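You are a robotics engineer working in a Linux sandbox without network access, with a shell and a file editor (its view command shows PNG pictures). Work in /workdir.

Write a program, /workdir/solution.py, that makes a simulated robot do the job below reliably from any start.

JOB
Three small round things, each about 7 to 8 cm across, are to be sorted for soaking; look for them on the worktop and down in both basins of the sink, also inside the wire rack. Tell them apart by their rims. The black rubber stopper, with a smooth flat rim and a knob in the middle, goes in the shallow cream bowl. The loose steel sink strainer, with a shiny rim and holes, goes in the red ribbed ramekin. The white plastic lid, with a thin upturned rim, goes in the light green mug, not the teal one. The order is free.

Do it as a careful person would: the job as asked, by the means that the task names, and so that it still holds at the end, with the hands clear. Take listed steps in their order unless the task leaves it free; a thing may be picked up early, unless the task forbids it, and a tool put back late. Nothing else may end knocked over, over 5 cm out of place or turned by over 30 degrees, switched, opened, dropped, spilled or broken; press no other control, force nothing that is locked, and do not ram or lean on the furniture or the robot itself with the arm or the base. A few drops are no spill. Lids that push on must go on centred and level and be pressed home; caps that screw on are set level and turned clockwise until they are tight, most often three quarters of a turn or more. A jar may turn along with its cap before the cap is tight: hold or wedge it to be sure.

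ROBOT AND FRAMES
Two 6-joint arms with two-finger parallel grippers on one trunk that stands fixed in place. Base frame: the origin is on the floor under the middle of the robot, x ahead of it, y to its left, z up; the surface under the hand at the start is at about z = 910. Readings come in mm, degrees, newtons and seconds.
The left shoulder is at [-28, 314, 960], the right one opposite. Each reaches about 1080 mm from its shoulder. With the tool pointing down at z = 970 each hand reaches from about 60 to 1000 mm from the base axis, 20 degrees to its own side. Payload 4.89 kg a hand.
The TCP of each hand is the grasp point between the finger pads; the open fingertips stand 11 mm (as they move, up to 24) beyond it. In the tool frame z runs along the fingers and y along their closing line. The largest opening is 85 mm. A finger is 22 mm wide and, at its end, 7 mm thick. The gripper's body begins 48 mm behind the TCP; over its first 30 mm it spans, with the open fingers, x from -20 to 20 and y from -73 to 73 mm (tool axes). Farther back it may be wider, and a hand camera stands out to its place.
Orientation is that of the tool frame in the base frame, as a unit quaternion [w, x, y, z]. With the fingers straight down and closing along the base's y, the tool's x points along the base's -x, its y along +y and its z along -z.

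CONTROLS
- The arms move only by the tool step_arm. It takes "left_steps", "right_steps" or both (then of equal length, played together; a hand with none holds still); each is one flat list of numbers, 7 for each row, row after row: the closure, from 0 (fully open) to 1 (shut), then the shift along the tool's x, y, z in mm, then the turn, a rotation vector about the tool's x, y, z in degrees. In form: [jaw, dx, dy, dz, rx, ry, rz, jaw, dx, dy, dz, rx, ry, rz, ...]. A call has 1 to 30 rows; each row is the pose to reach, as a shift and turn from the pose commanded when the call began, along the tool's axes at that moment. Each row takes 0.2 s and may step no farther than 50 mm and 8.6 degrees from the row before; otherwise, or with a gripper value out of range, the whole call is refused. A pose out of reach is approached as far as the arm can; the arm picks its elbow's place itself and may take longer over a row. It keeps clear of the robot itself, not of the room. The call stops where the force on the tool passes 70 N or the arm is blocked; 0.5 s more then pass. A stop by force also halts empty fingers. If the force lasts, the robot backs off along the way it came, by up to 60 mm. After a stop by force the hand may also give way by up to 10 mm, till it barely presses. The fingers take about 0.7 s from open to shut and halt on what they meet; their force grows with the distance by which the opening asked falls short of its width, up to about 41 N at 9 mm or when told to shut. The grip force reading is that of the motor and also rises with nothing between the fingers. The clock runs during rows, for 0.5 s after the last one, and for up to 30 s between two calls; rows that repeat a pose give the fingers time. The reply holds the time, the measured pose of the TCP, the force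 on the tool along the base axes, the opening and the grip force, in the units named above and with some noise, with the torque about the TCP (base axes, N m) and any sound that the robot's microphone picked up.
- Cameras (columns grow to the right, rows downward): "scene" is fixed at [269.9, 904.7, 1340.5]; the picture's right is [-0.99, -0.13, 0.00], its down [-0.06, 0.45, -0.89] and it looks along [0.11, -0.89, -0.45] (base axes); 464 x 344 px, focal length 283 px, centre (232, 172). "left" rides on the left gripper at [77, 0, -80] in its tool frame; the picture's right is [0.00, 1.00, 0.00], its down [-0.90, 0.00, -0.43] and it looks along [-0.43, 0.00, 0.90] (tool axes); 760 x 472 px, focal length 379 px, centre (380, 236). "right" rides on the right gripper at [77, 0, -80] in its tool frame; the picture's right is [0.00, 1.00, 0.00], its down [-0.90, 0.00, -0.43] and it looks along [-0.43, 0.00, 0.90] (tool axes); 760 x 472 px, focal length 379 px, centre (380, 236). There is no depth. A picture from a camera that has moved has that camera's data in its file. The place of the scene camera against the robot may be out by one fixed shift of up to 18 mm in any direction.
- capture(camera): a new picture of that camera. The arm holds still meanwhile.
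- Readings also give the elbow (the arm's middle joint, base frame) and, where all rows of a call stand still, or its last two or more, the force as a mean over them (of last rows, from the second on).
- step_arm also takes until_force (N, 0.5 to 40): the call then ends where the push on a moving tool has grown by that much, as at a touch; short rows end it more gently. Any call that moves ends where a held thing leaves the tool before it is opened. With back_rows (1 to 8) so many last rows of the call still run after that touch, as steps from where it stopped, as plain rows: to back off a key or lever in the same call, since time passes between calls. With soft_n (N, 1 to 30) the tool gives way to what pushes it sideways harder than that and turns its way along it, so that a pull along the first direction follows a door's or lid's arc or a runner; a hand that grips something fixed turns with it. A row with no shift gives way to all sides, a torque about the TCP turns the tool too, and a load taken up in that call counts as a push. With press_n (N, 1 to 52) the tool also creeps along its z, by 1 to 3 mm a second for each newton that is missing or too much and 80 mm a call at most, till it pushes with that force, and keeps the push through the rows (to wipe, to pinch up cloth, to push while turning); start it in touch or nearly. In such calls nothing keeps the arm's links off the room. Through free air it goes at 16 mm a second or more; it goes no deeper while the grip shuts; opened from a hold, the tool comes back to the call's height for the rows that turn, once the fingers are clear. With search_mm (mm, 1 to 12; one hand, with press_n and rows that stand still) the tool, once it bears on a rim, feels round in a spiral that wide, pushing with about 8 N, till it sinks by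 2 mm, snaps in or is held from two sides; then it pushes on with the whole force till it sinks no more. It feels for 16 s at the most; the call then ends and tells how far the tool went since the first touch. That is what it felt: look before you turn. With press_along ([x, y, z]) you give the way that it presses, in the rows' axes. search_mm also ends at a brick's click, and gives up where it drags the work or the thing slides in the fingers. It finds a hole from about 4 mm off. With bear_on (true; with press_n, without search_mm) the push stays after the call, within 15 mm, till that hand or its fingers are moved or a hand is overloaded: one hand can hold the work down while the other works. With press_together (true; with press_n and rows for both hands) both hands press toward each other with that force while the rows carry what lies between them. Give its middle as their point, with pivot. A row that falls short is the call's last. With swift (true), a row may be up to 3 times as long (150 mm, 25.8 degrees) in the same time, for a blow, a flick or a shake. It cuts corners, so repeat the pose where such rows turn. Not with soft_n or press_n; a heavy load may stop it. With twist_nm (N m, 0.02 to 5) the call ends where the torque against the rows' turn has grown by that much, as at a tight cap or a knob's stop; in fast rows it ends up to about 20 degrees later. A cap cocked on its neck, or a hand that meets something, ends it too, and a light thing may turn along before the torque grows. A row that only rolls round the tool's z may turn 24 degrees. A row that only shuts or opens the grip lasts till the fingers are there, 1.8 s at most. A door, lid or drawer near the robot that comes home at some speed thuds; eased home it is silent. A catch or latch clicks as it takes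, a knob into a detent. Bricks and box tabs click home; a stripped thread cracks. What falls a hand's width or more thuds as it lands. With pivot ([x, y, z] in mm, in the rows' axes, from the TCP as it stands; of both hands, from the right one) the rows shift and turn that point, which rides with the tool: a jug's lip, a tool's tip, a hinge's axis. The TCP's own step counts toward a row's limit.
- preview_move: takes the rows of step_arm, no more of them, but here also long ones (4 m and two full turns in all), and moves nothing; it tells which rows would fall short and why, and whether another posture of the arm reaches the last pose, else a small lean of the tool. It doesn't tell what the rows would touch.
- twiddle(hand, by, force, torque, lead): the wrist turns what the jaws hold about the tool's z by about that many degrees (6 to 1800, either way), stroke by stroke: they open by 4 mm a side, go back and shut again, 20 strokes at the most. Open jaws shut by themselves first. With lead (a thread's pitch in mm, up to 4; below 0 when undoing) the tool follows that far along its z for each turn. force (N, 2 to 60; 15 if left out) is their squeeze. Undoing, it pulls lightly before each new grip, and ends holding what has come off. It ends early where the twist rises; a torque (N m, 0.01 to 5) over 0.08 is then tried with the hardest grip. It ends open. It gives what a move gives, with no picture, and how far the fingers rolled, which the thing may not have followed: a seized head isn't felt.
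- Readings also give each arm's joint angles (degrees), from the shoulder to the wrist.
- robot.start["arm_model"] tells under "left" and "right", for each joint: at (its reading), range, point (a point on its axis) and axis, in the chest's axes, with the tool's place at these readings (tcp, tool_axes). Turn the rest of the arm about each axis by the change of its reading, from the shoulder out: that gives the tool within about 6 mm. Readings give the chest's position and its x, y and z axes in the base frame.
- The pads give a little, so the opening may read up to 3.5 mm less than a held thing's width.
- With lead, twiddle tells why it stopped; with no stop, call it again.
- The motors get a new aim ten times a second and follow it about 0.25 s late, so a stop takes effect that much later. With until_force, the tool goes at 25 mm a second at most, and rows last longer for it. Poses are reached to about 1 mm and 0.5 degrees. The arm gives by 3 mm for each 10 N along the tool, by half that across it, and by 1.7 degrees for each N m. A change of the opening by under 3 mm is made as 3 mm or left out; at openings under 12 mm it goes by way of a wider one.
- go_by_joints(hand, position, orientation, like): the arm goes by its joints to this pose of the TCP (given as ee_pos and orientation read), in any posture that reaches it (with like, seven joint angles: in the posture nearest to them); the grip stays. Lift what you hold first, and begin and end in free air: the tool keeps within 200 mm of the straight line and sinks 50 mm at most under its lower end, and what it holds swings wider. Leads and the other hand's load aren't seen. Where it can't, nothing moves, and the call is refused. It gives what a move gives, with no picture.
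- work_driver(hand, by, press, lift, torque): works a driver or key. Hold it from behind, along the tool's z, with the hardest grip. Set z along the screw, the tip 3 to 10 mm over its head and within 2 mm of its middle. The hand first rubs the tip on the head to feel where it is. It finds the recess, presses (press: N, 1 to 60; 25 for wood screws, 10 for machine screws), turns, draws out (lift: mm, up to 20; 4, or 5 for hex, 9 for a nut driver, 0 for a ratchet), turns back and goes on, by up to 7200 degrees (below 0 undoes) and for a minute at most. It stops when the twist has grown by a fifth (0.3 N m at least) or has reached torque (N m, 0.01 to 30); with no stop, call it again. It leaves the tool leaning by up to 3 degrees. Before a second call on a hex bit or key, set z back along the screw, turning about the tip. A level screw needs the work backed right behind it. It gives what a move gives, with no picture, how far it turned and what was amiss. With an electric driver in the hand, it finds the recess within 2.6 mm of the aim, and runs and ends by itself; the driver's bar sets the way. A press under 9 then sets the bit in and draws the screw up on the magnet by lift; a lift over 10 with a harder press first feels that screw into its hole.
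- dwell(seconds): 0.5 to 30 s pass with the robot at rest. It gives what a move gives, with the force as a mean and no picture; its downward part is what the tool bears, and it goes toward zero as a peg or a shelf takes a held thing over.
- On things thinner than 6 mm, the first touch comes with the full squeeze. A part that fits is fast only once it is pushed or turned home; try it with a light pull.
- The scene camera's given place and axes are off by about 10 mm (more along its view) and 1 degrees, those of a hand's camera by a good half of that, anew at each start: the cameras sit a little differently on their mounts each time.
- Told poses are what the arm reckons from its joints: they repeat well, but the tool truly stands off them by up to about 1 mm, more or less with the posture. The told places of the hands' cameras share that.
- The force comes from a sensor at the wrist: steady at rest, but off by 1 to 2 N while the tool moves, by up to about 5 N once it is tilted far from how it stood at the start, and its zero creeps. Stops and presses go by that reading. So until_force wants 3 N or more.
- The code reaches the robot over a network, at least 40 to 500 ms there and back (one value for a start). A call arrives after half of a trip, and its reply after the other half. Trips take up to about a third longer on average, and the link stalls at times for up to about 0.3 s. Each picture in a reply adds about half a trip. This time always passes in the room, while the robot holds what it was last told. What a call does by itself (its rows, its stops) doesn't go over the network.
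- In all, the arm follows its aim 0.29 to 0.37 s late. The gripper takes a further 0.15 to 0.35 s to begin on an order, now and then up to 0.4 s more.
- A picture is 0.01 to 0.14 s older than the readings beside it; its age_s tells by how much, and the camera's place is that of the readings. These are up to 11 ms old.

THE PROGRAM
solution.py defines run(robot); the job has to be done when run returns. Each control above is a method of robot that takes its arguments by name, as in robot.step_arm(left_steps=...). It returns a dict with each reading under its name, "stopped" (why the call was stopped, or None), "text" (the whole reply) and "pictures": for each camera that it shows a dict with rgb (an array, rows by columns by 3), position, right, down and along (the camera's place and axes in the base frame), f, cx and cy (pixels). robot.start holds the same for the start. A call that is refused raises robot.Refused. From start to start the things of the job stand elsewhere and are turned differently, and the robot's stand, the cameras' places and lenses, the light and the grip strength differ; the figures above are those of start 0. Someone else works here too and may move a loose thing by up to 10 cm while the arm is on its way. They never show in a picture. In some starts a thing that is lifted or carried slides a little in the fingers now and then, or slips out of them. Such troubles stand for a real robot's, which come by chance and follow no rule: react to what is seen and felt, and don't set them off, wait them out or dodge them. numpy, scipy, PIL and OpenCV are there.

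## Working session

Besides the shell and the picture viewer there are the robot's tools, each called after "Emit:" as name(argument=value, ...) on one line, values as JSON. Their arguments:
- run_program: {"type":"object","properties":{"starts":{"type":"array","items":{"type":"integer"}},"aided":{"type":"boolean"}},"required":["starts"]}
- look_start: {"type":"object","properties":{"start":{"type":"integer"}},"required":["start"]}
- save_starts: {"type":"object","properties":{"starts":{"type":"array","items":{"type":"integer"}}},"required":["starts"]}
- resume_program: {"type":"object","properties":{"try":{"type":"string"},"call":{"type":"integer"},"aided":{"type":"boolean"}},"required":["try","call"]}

Start 0 reads:
time: 0.0
left_ee_pos: [387.4, -27.8, 1267.2]
left_orientation: [0.0, 0.0, 1.0, 0.0]
left_wrist_force: [0.0, 0.0, 0.0]
left_ft_torque: [0.0, 0.0, 0.0]
left_finger_gap: 85.3
left_finger_force: 0.0
left_joint angles: [39.9, 9.3, 0.0, 61.4, 70.7, 90.0, 39.9]
left_elbow: [108.2, 371.0, 1378.9]
right_ee_pos: [466.3, -525.3, 1266.0]
right_orientation: [0.001, 0.0, 1.0, 0.0]
right_wrist_force: [0.0, 0.0, 0.0]
right_ft_torque: [0.0, 0.0, 0.0]
right_finger_gap: 85.3
right_finger_force: 0.0
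right_joint angles: [-33.1, -9.9, 0.0, 80.6, 70.9, 90.0, -33.2]
right_elbow: [3.1, -374.2, 1379.0]
chest position: [0.0, 0.1, 960.2]
chest axes: [[1.0, -0.0002, 0.0], [0.0002, 1.0, 0.0], [0.0, 0.0, 1.0]]
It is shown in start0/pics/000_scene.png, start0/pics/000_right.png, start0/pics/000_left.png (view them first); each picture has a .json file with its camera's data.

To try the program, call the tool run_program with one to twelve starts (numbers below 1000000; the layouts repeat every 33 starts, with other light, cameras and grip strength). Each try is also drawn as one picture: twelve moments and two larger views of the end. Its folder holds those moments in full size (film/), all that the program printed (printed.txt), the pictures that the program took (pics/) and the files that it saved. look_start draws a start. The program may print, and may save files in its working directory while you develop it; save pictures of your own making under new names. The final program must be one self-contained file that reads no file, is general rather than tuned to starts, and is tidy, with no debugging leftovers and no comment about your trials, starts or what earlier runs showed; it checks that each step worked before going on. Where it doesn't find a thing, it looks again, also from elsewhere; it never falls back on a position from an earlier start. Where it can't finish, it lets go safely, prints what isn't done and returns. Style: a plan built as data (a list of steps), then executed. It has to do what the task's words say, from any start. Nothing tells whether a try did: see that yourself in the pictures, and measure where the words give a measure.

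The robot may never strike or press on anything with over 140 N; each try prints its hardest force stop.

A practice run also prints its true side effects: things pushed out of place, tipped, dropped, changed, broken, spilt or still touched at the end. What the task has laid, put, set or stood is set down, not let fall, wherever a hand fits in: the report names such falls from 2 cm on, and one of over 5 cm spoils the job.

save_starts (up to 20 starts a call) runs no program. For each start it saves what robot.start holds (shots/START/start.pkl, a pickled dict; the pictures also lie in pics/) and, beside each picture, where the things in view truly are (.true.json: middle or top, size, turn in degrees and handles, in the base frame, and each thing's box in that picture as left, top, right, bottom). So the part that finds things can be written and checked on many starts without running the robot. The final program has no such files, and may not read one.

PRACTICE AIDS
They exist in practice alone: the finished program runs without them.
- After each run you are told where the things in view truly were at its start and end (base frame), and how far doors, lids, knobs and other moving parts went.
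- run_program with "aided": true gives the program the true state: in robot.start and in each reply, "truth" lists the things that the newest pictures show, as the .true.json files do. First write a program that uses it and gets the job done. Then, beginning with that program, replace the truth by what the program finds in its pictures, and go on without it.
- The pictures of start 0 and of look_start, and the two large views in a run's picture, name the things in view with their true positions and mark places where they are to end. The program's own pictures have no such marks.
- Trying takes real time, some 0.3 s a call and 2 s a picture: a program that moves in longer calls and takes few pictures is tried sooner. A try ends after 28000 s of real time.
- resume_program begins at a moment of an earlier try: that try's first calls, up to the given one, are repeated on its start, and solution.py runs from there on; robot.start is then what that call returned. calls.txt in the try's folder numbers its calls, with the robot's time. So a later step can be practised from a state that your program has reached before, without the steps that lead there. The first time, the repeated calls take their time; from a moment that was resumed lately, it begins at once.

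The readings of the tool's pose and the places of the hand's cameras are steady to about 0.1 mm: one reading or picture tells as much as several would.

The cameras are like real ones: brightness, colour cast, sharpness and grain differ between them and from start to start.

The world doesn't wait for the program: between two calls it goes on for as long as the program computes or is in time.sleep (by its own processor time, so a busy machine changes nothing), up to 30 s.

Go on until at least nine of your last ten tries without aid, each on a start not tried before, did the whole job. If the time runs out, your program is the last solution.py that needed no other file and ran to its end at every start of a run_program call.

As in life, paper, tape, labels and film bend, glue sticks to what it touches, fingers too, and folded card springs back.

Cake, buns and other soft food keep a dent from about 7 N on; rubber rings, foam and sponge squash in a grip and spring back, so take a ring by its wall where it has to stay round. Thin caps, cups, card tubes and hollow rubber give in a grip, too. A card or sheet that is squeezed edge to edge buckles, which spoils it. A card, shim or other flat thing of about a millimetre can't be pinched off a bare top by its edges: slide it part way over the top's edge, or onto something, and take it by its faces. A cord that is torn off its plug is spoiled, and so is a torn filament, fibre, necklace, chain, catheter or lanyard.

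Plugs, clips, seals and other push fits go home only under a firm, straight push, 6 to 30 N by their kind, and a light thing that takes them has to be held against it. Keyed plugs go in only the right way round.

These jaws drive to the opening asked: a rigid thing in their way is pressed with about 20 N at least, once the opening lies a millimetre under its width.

```bash
cd /workdir; ls -laR . | head -50; cat start0/pics/*.json; nproc; free -g; python3 -c "import cv2, scipy, numpy; print(cv2.__version__, scipy.__version__, numpy.__version__)"; pip list 2>/dev/null
```

```text
.:
total 16
drwxr-xr-x  4 agent agent 4096 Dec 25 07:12 .
drwxr-xr-x 22 root  root  4096 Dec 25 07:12 ..
drwxr-xr-x  2 agent agent 4096 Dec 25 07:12 pics
drwxr-xr-x  3 agent agent 4096 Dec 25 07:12 start0

./pics:
total 8
drwxr-xr-x 2 agent agent 4096 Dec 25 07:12 .
drwxr-xr-x 4 agent agent 4096 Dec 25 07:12 ..

./start0:
total 12
drwxr-xr-x 3 agent agent 4096 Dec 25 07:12 .
drwxr-xr-x 4 agent agent 4096 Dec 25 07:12 ..
drwxr-xr-x 2 agent agent 4096 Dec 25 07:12 pics

./start0/pics:
total 1312
drwxr-xr-x 2 agent agent   4096 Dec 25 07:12 .
drwxr-xr-x 3 agent agent   4096 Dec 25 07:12 ..
-rw-r--r-- 1 agent agent    192 Jan  1  1970 000_left.json
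-rw-r--r-- 1 agent agent 542769 Jan  1  1970 000_left.png
-rw-r--r-- 1 agent agent    194 Jan  1  1970 000_right.json
-rw-r--r-- 1 agent agent 500638 Jan  1  1970 000_right.png
-rw-r--r-- 1 agent agent    195 Jan  1  1970 000_scene.json
-rw-r--r-- 1 agent agent 270754 Jan  1  1970 000_scene.png
{"position": [311.5, -27.8, 1347.4], "right": [-0.0003, 1.0, 0.0019], "down": [0.9029, -0.0005, 0.4299], "along": [0.4299, 0.0018, -0.9029], "f": 379.0, "cx": 380.0, "cy": 236.0, "age_s": 0.1}{"position": [389.5, -525.7, 1345.9], "right": [-0.0005, 1.0, 0.0008], "down": [0.9023, 0.0001, 0.4313], "along": [0.4313, 0.0009, -0.9023], "f": 379.0, "cx": 380.0, "cy": 236.0, "age_s": 0.098}{"position": [269.9, 904.7, 1340.5], "right": [-0.992, -0.1266, 0.0], "down": [-0.0571, 0.4475, -0.8925], "along": [0.113, -0.8853, -0.4511], "f": 282.9, "cx": 232.0, "cy": 172.0, "age_s": 0.096}2
               total        used        free      shared  buff/cache   available
Mem:               3           0           3           0           0           3
Swap:              0           0           0
4.12.0 1.16.1 2.3.5
```

View /workdir/start0/pics/000_scene.png

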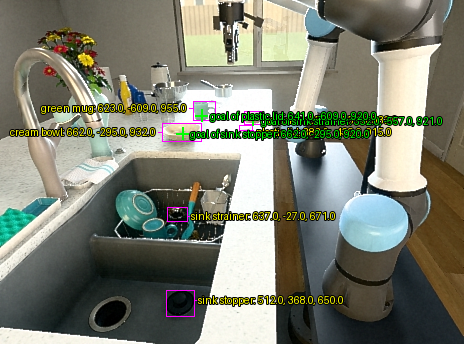

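View /workdir/start0/pics/000_right.png

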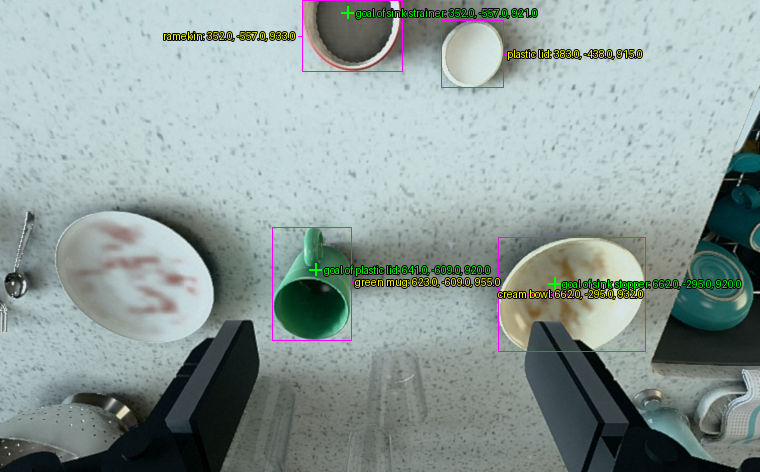

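View /workdir/start0/pics/000_left.png

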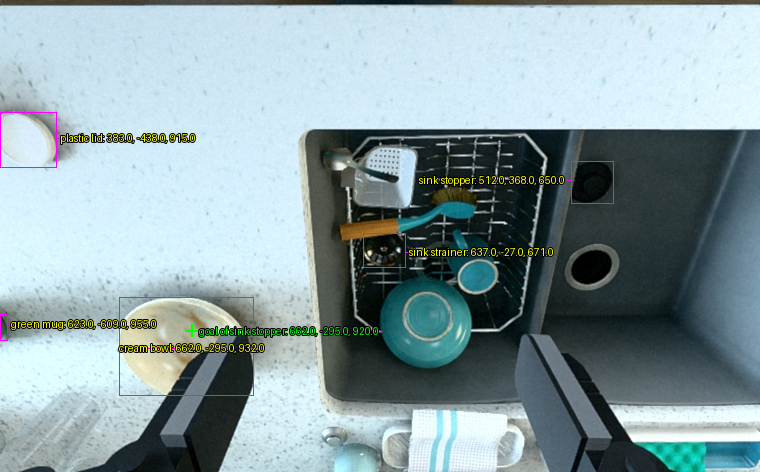

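Emit:
save_starts(starts=[0,1,2,3,4,5,6,7,8,9,10,11,12,13,14,15,16,17,18,19])

```text
shots/0: start.pkl, pics/000_scene.true.json, pics/000_right.true.json, pics/000_left.true.json
shots/1: start.pkl, pics/000_scene.true.json, pics/000_right.true.json, pics/000_left.true.json
shots/2: start.pkl, pics/000_scene.true.json, pics/000_right.true.json, pics/000_left.true.json
shots/3: start.pkl, pics/000_scene.true.json, pics/000_right.true.json, pics/000_left.true.json
shots/4: start.pkl, pics/000_scene.true.json, pics/000_right.true.json, pics/000_left.true.json
shots/5: start.pkl, pics/000_scene.true.json, pics/000_right.true.json, pics/000_left.true.json
shots/6: start.pkl, pics/000_scene.true.json, pics/000_right.true.json, pics/000_left.true.json
shots/7: start.pkl, pics/000_scene.true.json, pics/000_right.true.json, pics/000_left.true.json
shots/8: start.pkl, pics/000_scene.true.json, pics/000_right.true.json, pics/000_left.true.json
shots/9: start.pkl, pics/000_scene.true.json, pics/000_right.true.json, pics/000_left.true.json
shots/10: start.pkl, pics/000_scene.true.json, pics/000_right.true.json, pics/000_left.true.json
shots/11: start.pkl, pics/000_scene.true.json, pics/000_right.true.json, pics/000_left.true.json
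shots/12: start.pkl, pics/000_scene.true.json, pics/000_right.true.json, pics/000_left.true.json
shots/13: start.pkl, pics/000_scene.true.json, pics/000_right.true.json, pics/000_left.true.json
shots/14: start.pkl, pics/000_scene.true.json, pics/000_right.true.json, pics/000_left.true.json
shots/15: start.pkl, pics/000_scene.true.json, pics/000_right.true.json, pics/000_left.true.json
shots/16: start.pkl, pics/000_scene.true.json, pics/000_right.true.json, pics/000_left.true.json
shots/17: start.pkl, pics/000_scene.true.json, pics/000_right.true.json, pics/000_left.true.json
shots/18: start.pkl, pics/000_scene.true.json, pics/000_right.true.json, pics/000_left.true.json
shots/19: start.pkl, pics/000_scene.true.json, pics/000_right.true.json, pics/000_left.true.json
```

Emit:
save_starts(starts=[20,21,22,23,24,25,26,27,28,29,30,31,32,33,34,35,36,37,38,39])

```text
shots/20: start.pkl, pics/000_scene.true.json, pics/000_right.true.json, pics/000_left.true.json
shots/21: start.pkl, pics/000_scene.true.json, pics/000_right.true.json, pics/000_left.true.json
shots/22: start.pkl, pics/000_scene.true.json, pics/000_right.true.json, pics/000_left.true.json
shots/23: start.pkl, pics/000_scene.true.json, pics/000_right.true.json, pics/000_left.true.json
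shots/24: start.pkl, pics/000_scene.true.json, pics/000_right.true.json, pics/000_left.true.json
shots/25: start.pkl, pics/000_scene.true.json, pics/000_right.true.json, pics/000_left.true.json
shots/26: start.pkl, pics/000_scene.true.json, pics/000_right.true.json, pics/000_left.true.json
shots/27: start.pkl, pics/000_scene.true.json, pics/000_right.true.json, pics/000_left.true.json
shots/28: start.pkl, pics/000_scene.true.json, pics/000_right.true.json, pics/000_left.true.json
shots/29: start.pkl, pics/000_scene.true.json, pics/000_right.true.json, pics/000_left.true.json
shots/30: start.pkl, pics/000_scene.true.json, pics/000_right.true.json, pics/000_left.true.json
shots/31: start.pkl, pics/000_scene.true.json, pics/000_right.true.json, pics/000_left.true.json
shots/32: start.pkl, pics/000_scene.true.json, pics/000_right.true.json, pics/000_left.true.json
shots/33: start.pkl, pics/000_scene.true.json, pics/000_right.true.json, pics/000_left.true.json
shots/34: start.pkl, pics/000_scene.true.json, pics/000_right.true.json, pics/000_left.true.json
shots/35: start.pkl, pics/000_scene.true.json, pics/000_right.true.json, pics/000_left.true.json
shots/36: start.pkl, pics/000_scene.true.json, pics/000_right.true.json, pics/000_left.true.json
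shots/37: start.pkl, pics/000_scene.true.json, pics/000_right.true.json, pics/000_left.true.json
shots/38: start.pkl, pics/000_scene.true.json, pics/000_right.true.json, pics/000_left.true.json
shots/39: start.pkl, pics/000_scene.true.json, pics/000_right.true.json, pics/000_left.true.json
```

```bash
cd /workdir; cat > tab.py <<'E'
import json,pickle,glob,sys
import numpy as np
for s in range(40):
    try: d=pickle.load(open(f'shots/{s}/start.pkl','rb'))
    except: continue
    T={}
    for c in ('scene','left','right'):
        for t in json.load(open(f'shots/{s}/pics/000_{c}.true.json'))['things']:
            T[t['name']]=t
    print(s,'L',d['left_ee_pos'],'R',d['right_ee_pos'],'chest',d['chest position'],np.round(d['pictures']['scene']['position']),d['pictures']['left']['f'],d['pictures']['right']['f'])
    for n in sorted(T):
        t=T[n];print('    ',n.ljust(14),t['centre'],t['size'],t['yaw'],t['tilt'],t['foot_top_z'])
E
python3 tab.py
```

```text
0 L [387.4, -27.8, 1267.2] R [466.3, -525.3, 1266.0] chest [0.0, 0.1, 960.2] [ 270.  905. 1340.] 379.0 379.0
     cream bowl     [662.0, -295.0, 932.0] [176.0, 173.0, 45.0] -148.0 0 [910.0, 955.0]
     green mug      [623.0, -609.0, 955.0] [124.0, 85.0, 90.0] 180.0 0 [910.0, 1000.0]
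     plastic lid    [383.0, -438.0, 915.0] [62.0, 62.0, 10.0] -111.0 0 [910.0, 920.0]
     ramekin        [352.0, -557.0, 933.0] [90.0, 88.0, 46.0] -38.0 0 [910.0, 956.0]
     sink stopper   [512.0, 368.0, 650.0] [81.0, 81.0, 25.0] -121.0 0 [638.0, 663.0]
     sink strainer  [637.0, -27.0, 671.0] [82.0, 78.0, 31.0] -90.0 0 [655.0, 686.0]
1 L [379.8, 83.5, 1260.7] R [347.9, -322.2, 1311.8] chest [-0.1, 0.0, 960.0] [ 396.  920. 1444.] 379.0 379.0
     cream bowl     [621.0, -220.0, 932.0] [176.0, 173.0, 45.0] -90.0 0 [910.0, 955.0]
     green mug      [589.0, -604.0, 955.0] [124.0, 85.0, 90.0] -33.0 0 [910.0, 1000.0]
     plastic lid    [429.0, -377.0, 915.0] [62.0, 62.0, 10.0] 89.0 0 [910.0, 920.0]
     ramekin        [471.0, -276.0, 933.0] [90.0, 88.0, 46.0] -179.0 0 [910.0, 956.0]
     sink stopper   [901.0, 427.0, 650.0] [81.0, 81.0, 25.0] -48.0 0 [638.0, 663.0]
     sink strainer  [788.0, 23.0, 671.0] [82.0, 78.0, 31.0] -90.0 0 [655.0, 686.0]
2 L [387.6, 23.5, 1191.6] R [371.8, -419.5, 1249.3] chest [0.0, -0.0, 959.9] [1112.  697. 1165.] 379.0 379.0
     cream bowl     [676.0, -415.0, 932.0] [176.0, 173.0, 45.0] 75.0 0 [910.0, 955.0]
     green mug      [654.0, -634.0, 955.0] [124.0, 85.0, 90.0] 160.0 0 [910.0, 1000.0]
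     plastic lid    [393.0, -171.0, 915.0] [62.0, 62.0, 10.0] -151.0 0 [910.0, 920.0]
     ramekin        [477.0, -546.0, 933.0] [90.0, 88.0, 46.0] -108.0 0 [910.0, 956.0]
     sink stopper   [547.0, 312.0, 650.0] [81.0, 81.0, 25.0] 121.0 0 [638.0, 663.0]
     sink strainer  [737.0, -127.0, 671.0] [82.0, 78.0, 31.0] -90.0 0 [655.0, 686.0]
3 L [387.4, -22.0, 1223.8] R [452.4, -589.7, 1236.8] chest [-0.0, 0.0, 959.9] [ 599.  950. 1298.] 379.0 379.0
     cream bowl     [593.0, -470.0, 932.0] [176.0, 173.0, 45.0] -90.0 0 [910.0, 955.0]
     green mug      [856.0, -529.0, 955.0] [124.0, 85.0, 90.0] 142.0 0 [910.0, 1000.0]
     plastic lid    [296.0, -363.0, 915.0] [62.0, 62.0, 10.0] 120.0 0 [910.0, 920.0]
     ramekin        [316.0, -551.0, 933.0] [90.0, 88.0, 46.0] -28.0 0 [910.0, 956.0]
     sink stopper   [517.0, 312.0, 650.0] [81.0, 81.0, 25.0] -132.0 0 [638.0, 663.0]
     sink strainer  [637.0, -227.0, 671.0] [82.0, 78.0, 31.0] -90.0 0 [655.0, 686.0]Traceback (most recent call last):
  File "/workdir/tab.py", line 12, in <module>
    t=T[n];print('    ',n.ljust(14),t['centre'],t['size'],t['yaw'],t['tilt'],t['foot_top_z'])
                                                ~^^^^^^^^
KeyError: 'size'
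```

```bash
cd /workdir; cat > tab.py <<'E'
import json,pickle,glob,sys
import numpy as np
for s in range(40):
    try: d=pickle.load(open(f'shots/{s}/start.pkl','rb'))
    except: continue
    T={}
    for c in ('scene','left','right'):
        for t in json.load(open(f'shots/{s}/pics/000_{c}.true.json'))['things']:
            T[t['name']]=t
    print(s,'L',np.round(d['left_ee_pos']).astype(int),'R',np.round(d['right_ee_pos']).astype(int),np.round(d['pictures']['scene']['position']).astype(int),d['pictures']['left']['f'],d['pictures']['right']['f'])
    print('   ',' | '.join(f"{n.split()[-1]} {[int(x) for x in T[n]['centre']]} {T[n].get('tilt') or ''}" if 'size' in T[n] else str(T[n]) for n in sorted(T)))
E
python3 tab.py
```

```text
0 L [ 387  -28 1267] R [ 466 -525 1266] [ 270  905 1340] 379.0 379.0
    bowl [662, -295, 932]  | mug [623, -609, 955]  | lid [383, -438, 915]  | ramekin [352, -557, 933]  | stopper [512, 368, 650]  | strainer [637, -27, 671] 
1 L [ 380   84 1261] R [ 348 -322 1312] [ 396  920 1444] 379.0 379.0
    bowl [621, -220, 932]  | mug [589, -604, 955]  | lid [429, -377, 915]  | ramekin [471, -276, 933]  | stopper [901, 427, 650]  | strainer [788, 23, 671] 
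2 L [ 388   24 1192] R [ 372 -420 1249] [1112  697 1165] 379.0 379.0
    bowl [676, -415, 932]  | mug [654, -634, 955]  | lid [393, -171, 915]  | ramekin [477, -546, 933]  | stopper [547, 312, 650]  | strainer [737, -127, 671] 
3 L [ 387  -22 1224] R [ 452 -590 1237] [ 599  950 1298] 379.0 379.0
    bowl [593, -470, 932]  | mug [856, -529, 955]  | lid [296, -363, 915]  | ramekin [316, -551, 933]  | stopper [517, 312, 650]  | strainer [637, -227, 671]  | {'name': 'tap spout', 'centre': [780.0, 88.0, 1233.0], 'handles': [[685.0, 113.0, 1221.0]], 'moves': 'turns', 'axis': [0.0, 0.0, 1.0], 'pivot': [889.0, 59.0, 1115.0], 'now': 0.0, 'shut_open': [0.0, 60.0]}
4 L [ 388   10 1246] R [ 361 -429 1282] [ 708  957 1435] 379.0 379.0
    bowl [798, -459, 932]  | mug [715, -711, 955]  | lid [491, -425, 915]  | ramekin [524, -696, 933]  | stopper [907, 462, 650]  | strainer [837, -77, 671] 
5 L [ 387  -19 1239] R [ 395 -398 1307] [ 850  884 1370] 379.0 379.0
    bowl [739, -351, 932]  | mug [719, -714, 955]  | lid [490, -401, 915]  | ramekin [581, -691, 933]  | stopper [801, 409, 650]  | strainer [787, -77, 671] 
6 L [ 384   55 1251] R [ 410 -382 1303] [ 550 1187 1536] 379.0 379.0
    bowl [795, -487, 932]  | mug [880, -652, 955]  | lid [718, -174, 915]  | ramekin [568, -461, 933]  | stopper [958, 345, 650]  | strainer [837, -27, 671] 
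7 L [ 388   28 1192] R [ 480 -407 1239] [1118  847 1278] 379.0 379.0
    bowl [780, -251, 932]  | mug [748, -605, 955]  | lid [498, -91, 915]  | ramekin [584, -531, 933]  | stopper [850, 426, 650]  | strainer [788, 23, 671] 
8 L [ 372  110 1282] R [ 504 -331 1251] [  11  872 1415] 379.0 379.0
    bowl [817, -259, 932]  | mug [729, -554, 955]  | lid [649, -116, 915]  | ramekin [509, -339, 933]  | stopper [897, 542, 650]  | strainer [838, 23, 671] 
9 L [ 398  395 1306] R [ 386  -43 1192] [ 342 1767 1254] 379.0 379.0
    bowl [819, -64, 932]  | mug [606, -64, 955]  | lid [382, 322, 915]  | ramekin [442, -199, 933]  | stopper [755, 848, 650]  | strainer [737, 273, 671] 
10 L [ 375  100 1260] R [ 381 -284 1315] [1057  851 1331] 379.0 379.0
    bowl [653, -298, 932]  | mug [865, -297, 955]  | lid [444, -96, 915]  | ramekin [559, -499, 933]  | stopper [703, 441, 650]  | strainer [787, -27, 671] 
11 L [ 387   22 1224] R [ 473 -302 1224] [1099  900 1269] 379.0 379.0
    bowl [803, -391, 932]  | mug [733, -613, 955]  | lid [704, -172, 915]  | ramekin [571, -407, 933]  | stopper [859, 467, 650]  | strainer [837, -27, 671] 
12 L [ 385   51 1282] R [ 413 -232 1286] [ 635  962 1234] 379.0 379.0
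    bowl [486, -170, 932]  | mug [606, -396, 955]  | lid [307, -171, 915]  | ramekin [331, -394, 933]  | stopper [578, 435, 650]  | strainer [638, 73, 671] 
13 L [ 393  400 1304] R [ 388   -9 1191] [-431  864 1417] 379.0 379.0
    bowl [747, 158, 932]  | mug [1045, 210, 955]  | lid [862, 49, 915]  | ramekin [1001, -24, 933]  | stopper [313, 952, 650]  | strainer [647, 608, 671] 
14 L [ 467   86 1192] R [ 437 -351 1252] [ 798  882 1377] 379.0 379.0
    bowl [800, -271, 932]  | mug [994, -398, 955]  | lid [557, -234, 915]  | ramekin [552, -517, 933]  | stopper [829, 388, 650]  | strainer [887, -77, 671] 
15 L [ 380   80 1228] R [ 397 -396 1259] [ 506  903 1362] 379.0 379.0
    bowl [825, -358, 932]  | mug [855, -609, 955]  | lid [573, -228, 915]  | ramekin [631, -560, 933]  | stopper [776, 430, 650]  | strainer [837, -27, 671] 
16 L [ 296  770 1253] R [ 387   16 1265] [   2 1342 1330] 379.0 379.0
    bowl [826, 349, 932]  | mug [900, 46, 955]  | lid [624, 188, 915]  | ramekin [743, 92, 933]  | stopper [313, 964, 650]  | strainer [646, 609, 671]  | {'name': 'tap lever', 'centre': [678.0, 917.0, 1109.0], 'handles': [[654.0, 880.0, 1129.0]], 'moves': 'turns', 'axis': [-0.38, 0.38, 0.84], 'pivot': [689.0, 939.0, 1102.0], 'now': -0.0, 'shut_open': [0.0, 30.0]} | {'name': 'tap spout', 'centre': [525.0, 932.0, 1233.0], 'handles': [[439.0, 882.0, 1221.0]], 'moves': 'turns', 'axis': [0.0, 0.0, 1.0], 'pivot': [622.0, 989.0, 1115.0], 'now': 0.0, 'shut_open': [0.0, 60.0]} | {'name': 'temperature collar', 'centre': [675.0, 936.0, 1097.0], 'handles': [[675.0, 936.0, 1097.0]], 'moves': 'turns', 'axis': [-0.6, 0.59, -0.54], 'pivot': [669.0, 941.0, 1092.0], 'now': -0.0, 'shut_open': [0.0, 90.0]}
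17 L [ 441  346 1290] R [ 386  -40 1252] [ 800 1390 1279] 379.0 379.0
    bowl [700, 28, 932]  | mug [923, -149, 955]  | lid [481, 251, 915]  | ramekin [559, -181, 933]  | stopper [828, 832, 650]  | strainer [788, 223, 671] 
18 L [ 381   75 1282] R [ 334 -199 1322] [ 647  928 1366] 379.0 379.0
    bowl [600, -138, 932]  | mug [588, -325, 955]  | lid [463, -117, 915]  | ramekin [445, -338, 933]  | stopper [759, 399, 650]  | strainer [688, 23, 671] 
19 L [ 382  -71 1222] R [ 327 -456 1236] [ 784  724 1319] 379.0 379.0
    bowl [813, -425, 932]  | mug [766, -808, 955]  | lid [544, -582, 915]  | ramekin [583, -842, 933]  | stopper [815, 206, 650]  | strainer [787, -177, 671] 
20 L [ 328  208 1313] R [ 387  -27 1214] [ 692 1436 1196] 379.0 379.0
    bowl [877, 14, 932]  | {'name': 'dishwasher program dial', 'centre': [433.0, -115.0, 777.0], 'handles': [[430.0, -115.0, 777.0]], 'moves': 'turns', 'axis': [1.0, 0.0, 0.0], 'pivot': [444.0, -115.0, 777.0], 'now': 0.0, 'shut_open': [0.0, 240.0]} | mug [605, -318, 955]  | lid [561, 181, 915]  | ramekin [460, -126, 933]  | stopper [831, 894, 650]  | strainer [788, 323, 671] 
21 L [ 386   46 1280] R [ 364 -304 1312] [ 159  846 1428] 379.0 379.0
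    bowl [669, -273, 932]  | mug [699, -519, 955]  | lid [510, -347, 915]  | ramekin [604, -716, 933]  | stopper [900, 483, 650]  | strainer [787, -27, 671] 
22 L [ 387   29 1257] R [ 365 -303 1313] [1030  771 1181] 379.0 379.0
    bowl [806, -389, 932]  | mug [745, -601, 955]  | lid [436, -18, 915]  | ramekin [491, -530, 933]  | stopper [749, 313, 650]  | strainer [787, -77, 671] 
23 L [ 386   47 1246] R [ 486 -397 1234] [ 604  884 1233] 379.0 379.0
    bowl [550, -227, 932]  | mug [509, -434, 955]  | glass [800, -510, 956]  | lid [340, -74, 915]  | ramekin [328, -473, 933]  | stopper [501, 358, 650]  | strainer [637, -27, 671] 
24 L [ 374  104 1244] R [ 470 -304 1254] [ 485 1146 1254] 379.0 379.0
    bowl [748, -165, 932]  | mug [609, -413, 955]  | lid [418, -79, 915]  | ramekin [465, -616, 933]  | stopper [716, 624, 650]  | strainer [737, 73, 671] 
25 L [ 386   37 1274] R [ 407 -440 1228] [ 262 1179 1451] 379.0 379.0
    bowl [618, -318, 932]  | mug [613, -536, 955]  | lid [334, -137, 915]  | ramekin [324, -524, 933]  | stopper [503, 345, 650]  | strainer [637, -27, 671] 
26 L [ 388   22 1191] R [ 438 -350 1287] [ 393 1225 1483] 379.0 379.0
    bowl [676, -235, 932]  | mug [666, -519, 955]  | lid [504, -447, 915]  | ramekin [337, -511, 933]  | spoon [511, -6, 742] 50 | stopper [640, 380, 650]  | strainer [688, 23, 671] 
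27 L [ 386  -45 1262] R [ 358 -431 1234] [1062  657 1179] 379.0 379.0
    bowl [393, -586, 932]  | mug [672, -759, 955]  | lid [437, -386, 915]  | ramekin [428, -858, 933]  | stopper [584, 269, 650]  | strainer [687, -177, 671] 
28 L [ 386   47 1244] R [ 374 -292 1303] [ 642  996 1274] 379.0 379.0
    bowl [750, -378, 932]  | mug [778, -557, 955]  | lid [754, -241, 915]  | ramekin [521, -297, 933]  | stopper [947, 423, 650]  | strainer [838, 23, 671] 
29 L [ 385   42 1284] R [ 470 -306 1223] [ 305  985 1409] 379.0 379.0
    bowl [663, -213, 932]  | mug [466, -488, 955]  | glass [750, -360, 956]  | lid [257, -132, 915]  | ramekin [260, -432, 933]  | stopper [663, 477, 650]  | strainer [587, 123, 671] 
30 L [ 366  128 1293] R [ 419 -221 1248] [ 541 1326 1231] 379.0 379.0
    bowl [676, -85, 932]  | mug [628, -329, 955]  | lid [456, -162, 915]  | ramekin [470, -491, 933]  | stopper [655, 800, 650]  | strainer [688, 223, 671] 
31 L [ 388    2 1258] R [ 346 -324 1318] [ 214  815 1436] 379.0 379.0
    bowl [823, -372, 932]  | mug [819, -695, 955]  | lid [656, -228, 915]  | ramekin [515, -544, 933]  | stopper [773, 424, 650]  | strainer [837, -77, 671] 
32 L [ 388   12 1259] R [ 471 -412 1268] [ 520  929 1366] 379.0 379.0
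    bowl [746, -297, 932]  | mug [648, -609, 955]  | lid [511, -235, 915]  | ramekin [442, -571, 933]  | stopper [657, 442, 650]  | strainer [737, -27, 671] 
33 L [ 388   16 1251] R [ 439 -498 1218] [ 641  913 1317] 379.0 379.0
    bowl [662, -295, 932]  | mug [623, -609, 955]  | lid [383, -438, 915]  | ramekin [352, -557, 933]  | stopper [512, 368, 650]  | strainer [637, -27, 671] 
34 L [ 385   51 1283] R [ 414 -379 1250] [ 393  966 1318] 379.0 379.0
    bowl [621, -220, 932]  | mug [589, -604, 955]  | lid [429, -377, 915]  | ramekin [471, -276, 933]  | stopper [901, 427, 650]  | strainer [787, 23, 671] 
35 L [ 388   13 1192] R [ 374 -418 1316] [ 465  820 1393] 379.0 379.0
    bowl [676, -415, 932]  | mug [654, -634, 955]  | lid [393, -171, 915]  | ramekin [477, -546, 933]  | stopper [547, 312, 650]  | strainer [737, -127, 671] 
36 L [ 382  -69 1192] R [ 426 -464 1248] [ 559  982 1174] 379.0 379.0
    bowl [593, -470, 932]  | mug [857, -529, 955]  | lid [296, -363, 915]  | ramekin [316, -551, 933]  | stopper [517, 312, 650]  | strainer [637, -227, 671]  | {'name': 'tap spout', 'centre': [780.0, 88.0, 1233.0], 'handles': [[685.0, 113.0, 1221.0]], 'moves': 'turns', 'axis': [0.0, 0.0, 1.0], 'pivot': [889.0, 59.0, 1115.0], 'now': 0.0, 'shut_open': [0.0, 60.0]}
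37 L [ 388  -12 1242] R [ 348 -322 1308] [ 453 1342 1361] 379.0 379.0
    bowl [798, -459, 932]  | mug [715, -711, 955]  | lid [491, -425, 915]  | ramekin [524, -696, 933]  | stopper [907, 462, 650]  | strainer [837, -77, 671] 
38 L [ 388   -7 1257] R [ 354 -315 1309] [ 848  890 1356] 379.0 379.0
    bowl [739, -351, 932]  | mug [718, -714, 955]  | lid [490, -401, 915]  | ramekin [581, -691, 933]  | stopper [801, 409, 650]  | strainer [787, -77, 671] 
39 L [ 387   23 1191] R [ 373 -292 1314] [ 507  908 1243] 379.0 379.0
    bowl [795, -487, 932]  | mug [880, -651, 955]  | lid [718, -174, 915]  | ramekin [568, -461, 933]  | stopper [958, 345, 650]  | strainer [837, -27, 671] 
```

```bash
cd /workdir; mkdir -p v; cat > mont.py <<'E'
import pickle,sys,cv2,numpy as np
def mont(ims,cols,name,scale=1):
    ims=[cv2.resize(i,None,fx=scale,fy=scale,interpolation=cv2.INTER_AREA if scale<1 else cv2.INTER_CUBIC) for i in ims]
    h=max(i.shape[0] for i in ims);w=max(i.shape[1] for i in ims)
    rows=(len(ims)+cols-1)//cols
    M=np.zeros((rows*h,cols*w,3),np.uint8)
    for k,i in enumerate(ims):
        if i.ndim==2: i=np.dstack([i]*3)
        M[k//cols*h:k//cols*h+i.shape[0],k%cols*w:k%cols*w+i.shape[1]]=i
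    cv2.imwrite(name,M[...,::-1])
def lab(i,t):
    i=np.ascontiguousarray(i).copy();cv2.putText(i,str(t),(5,22),0,0.7,(255,0,255),2);return i
if __name__=='__main__':
    for a in range(0,33,3):
        ims=[]
        for s in range(a,a+3):
            d=pickle.load(open(f'shots/{s}/start.pkl','rb'))
            ims+= [lab(d['pictures'][c]['rgb'],s) for c in('right','left')]
        mont(ims,2,f'v/m{a}.png')
    for a in (0,12,24):
        mont([lab(pickle.load(open(f'shots/{s}/start.pkl','rb'))['pictures']['scene']['rgb'],s) for s in range(a,a+12)],4,f'v/s{a}.png')
E
python3 mont.py
```

```text
(no output)
```

View /workdir/v/m0.png

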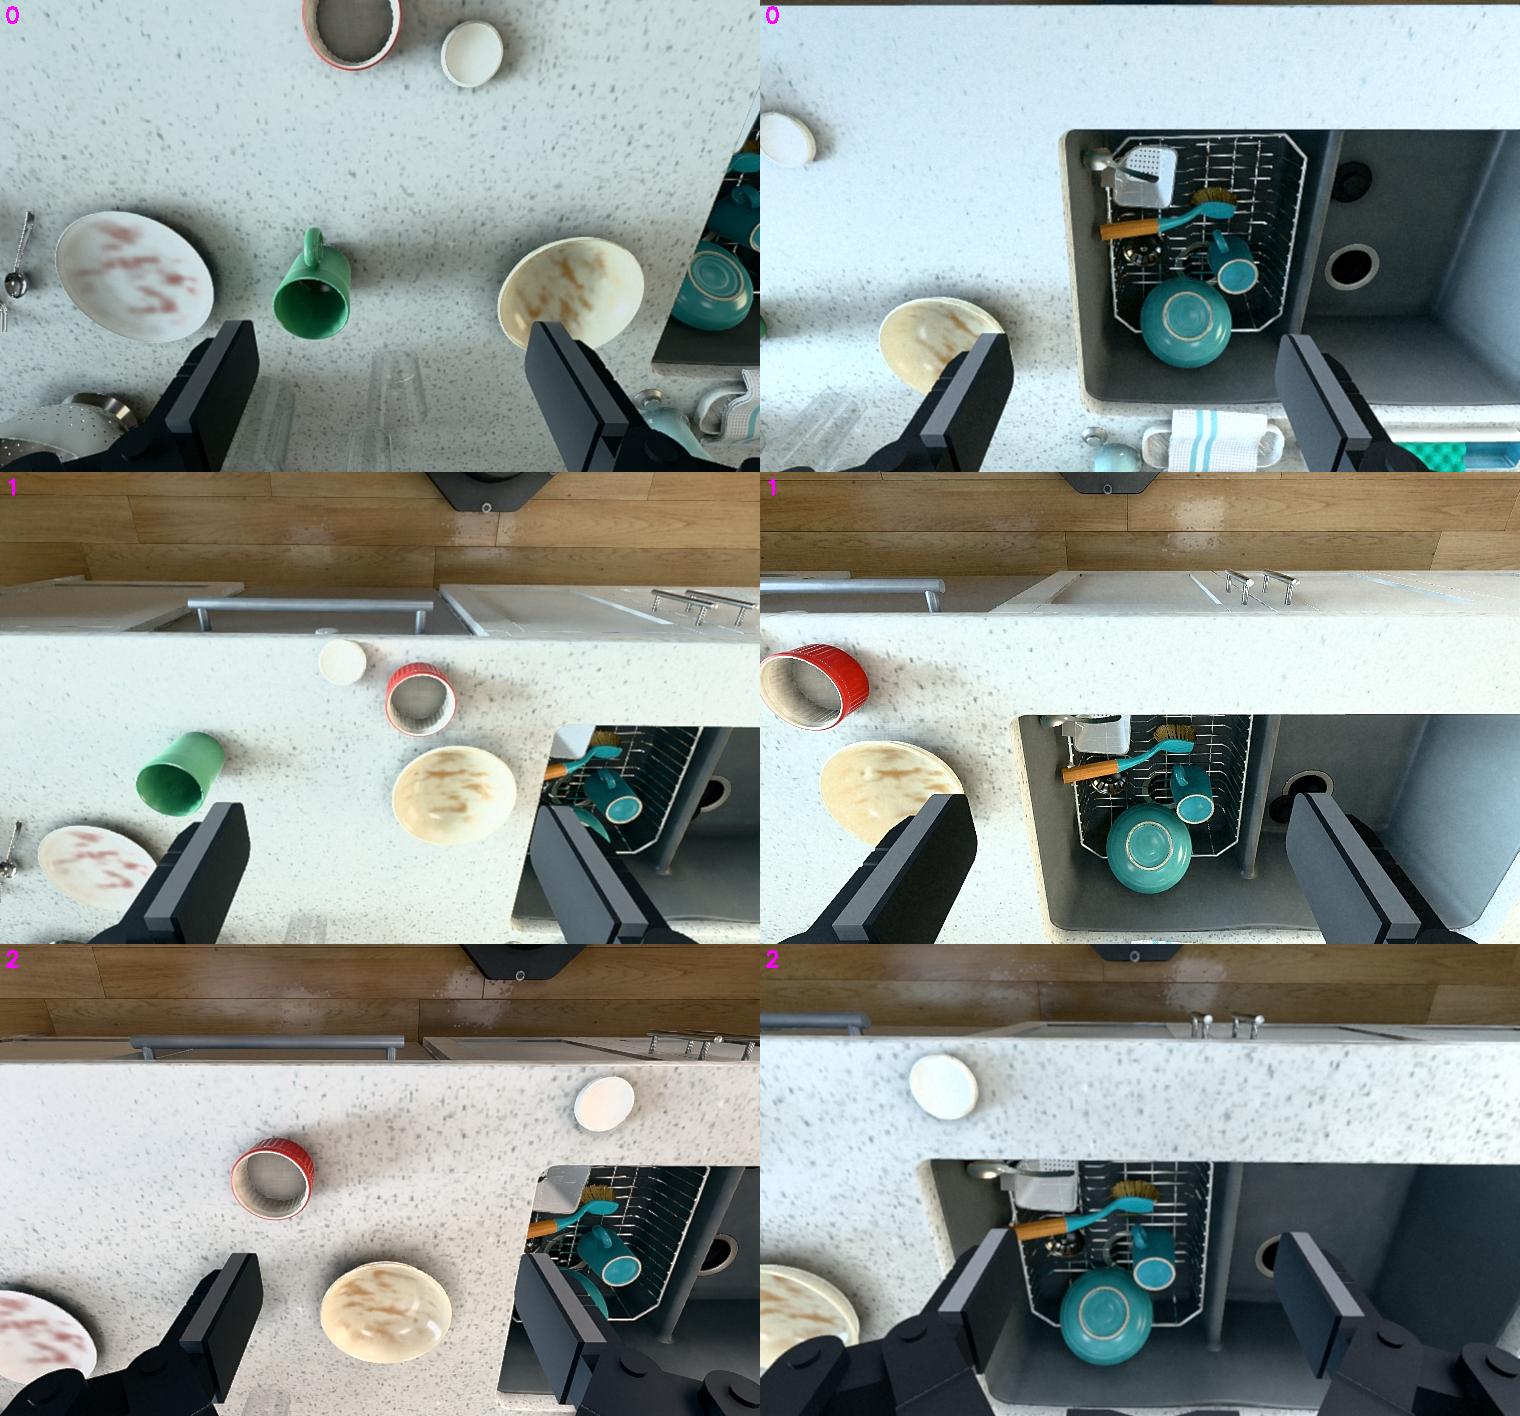

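View /workdir/v/s12.png

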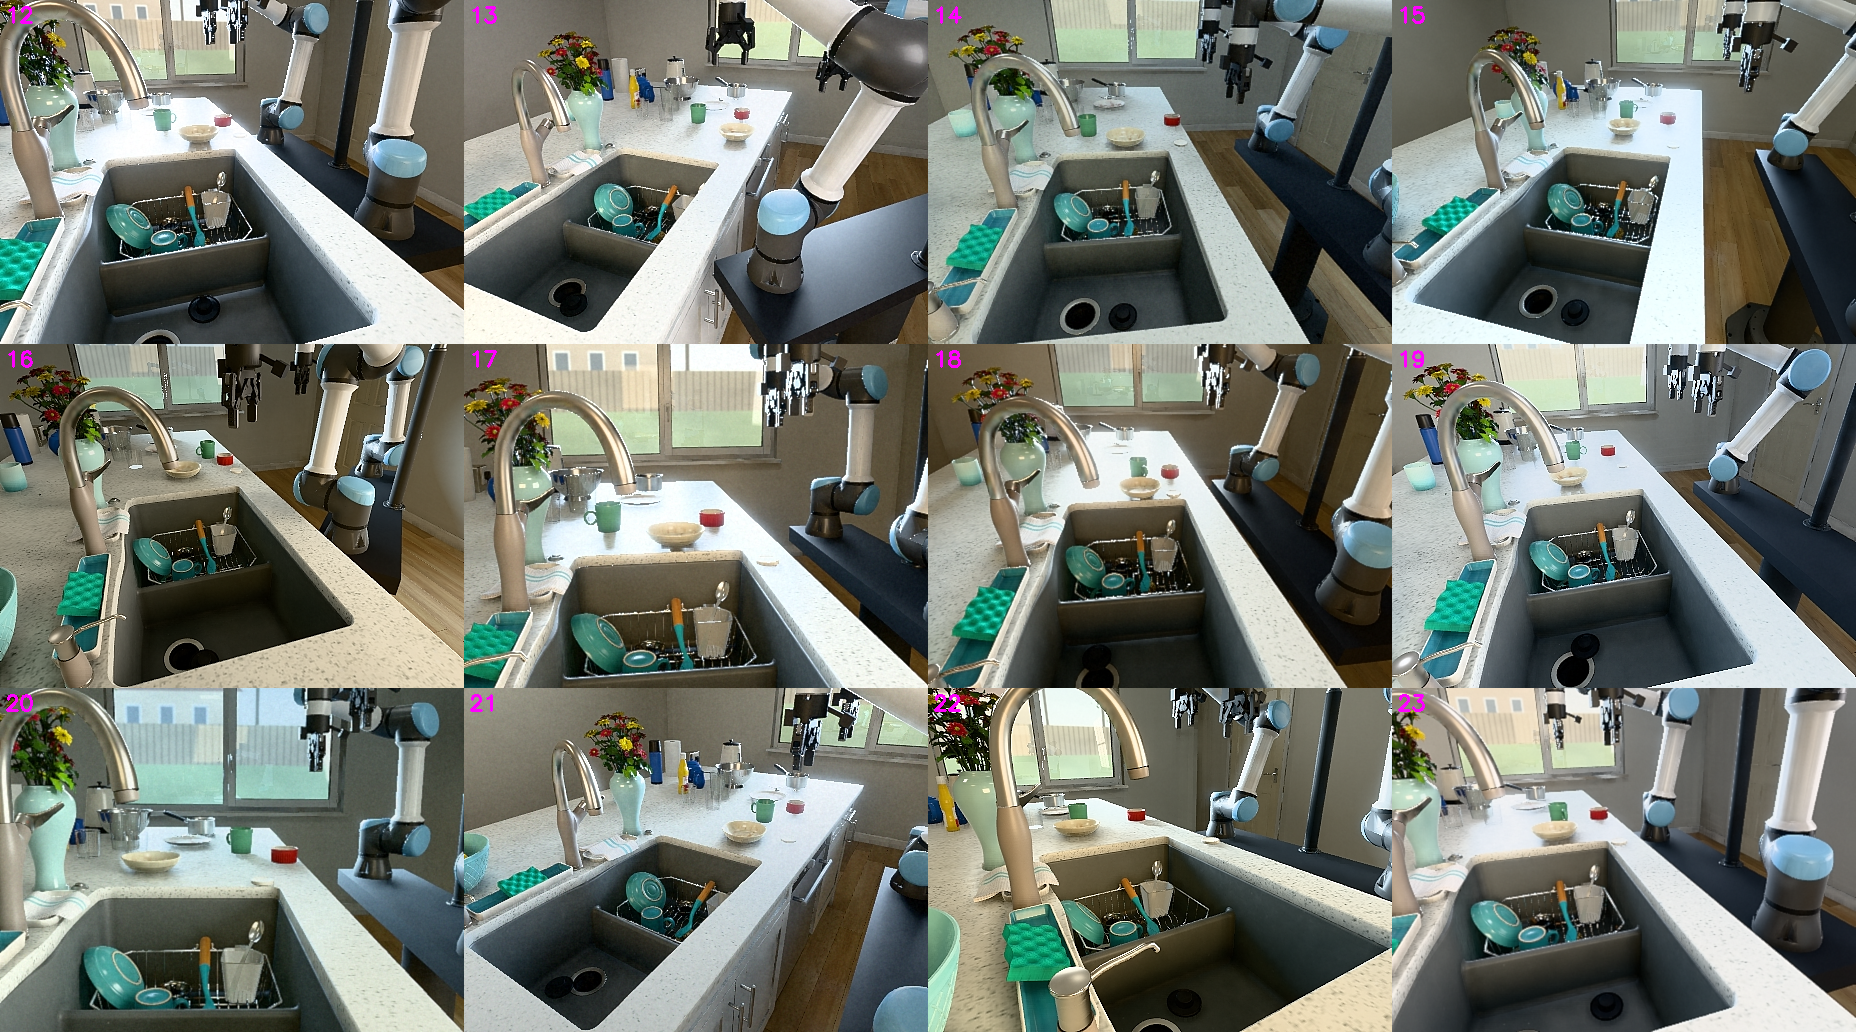

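```bash
cd /workdir; cat > m2.py <<'E'
from mont import *
ims=[]
for s in (9,13,16,20):
    d=pickle.load(open(f'shots/{s}/start.pkl','rb'))
    ims+= [lab(d['pictures'][c]['rgb'],s) for c in('right','left')]
mont(ims,2,'v/a.png',0.9)
d=pickle.load(open(f'shots/0/start.pkl','rb'))
mont([d['pictures']['left']['rgb'][110:400,290:660]],1,'v/b.png',3.5)
E
python3 m2.py
```

```text
(no output)
```

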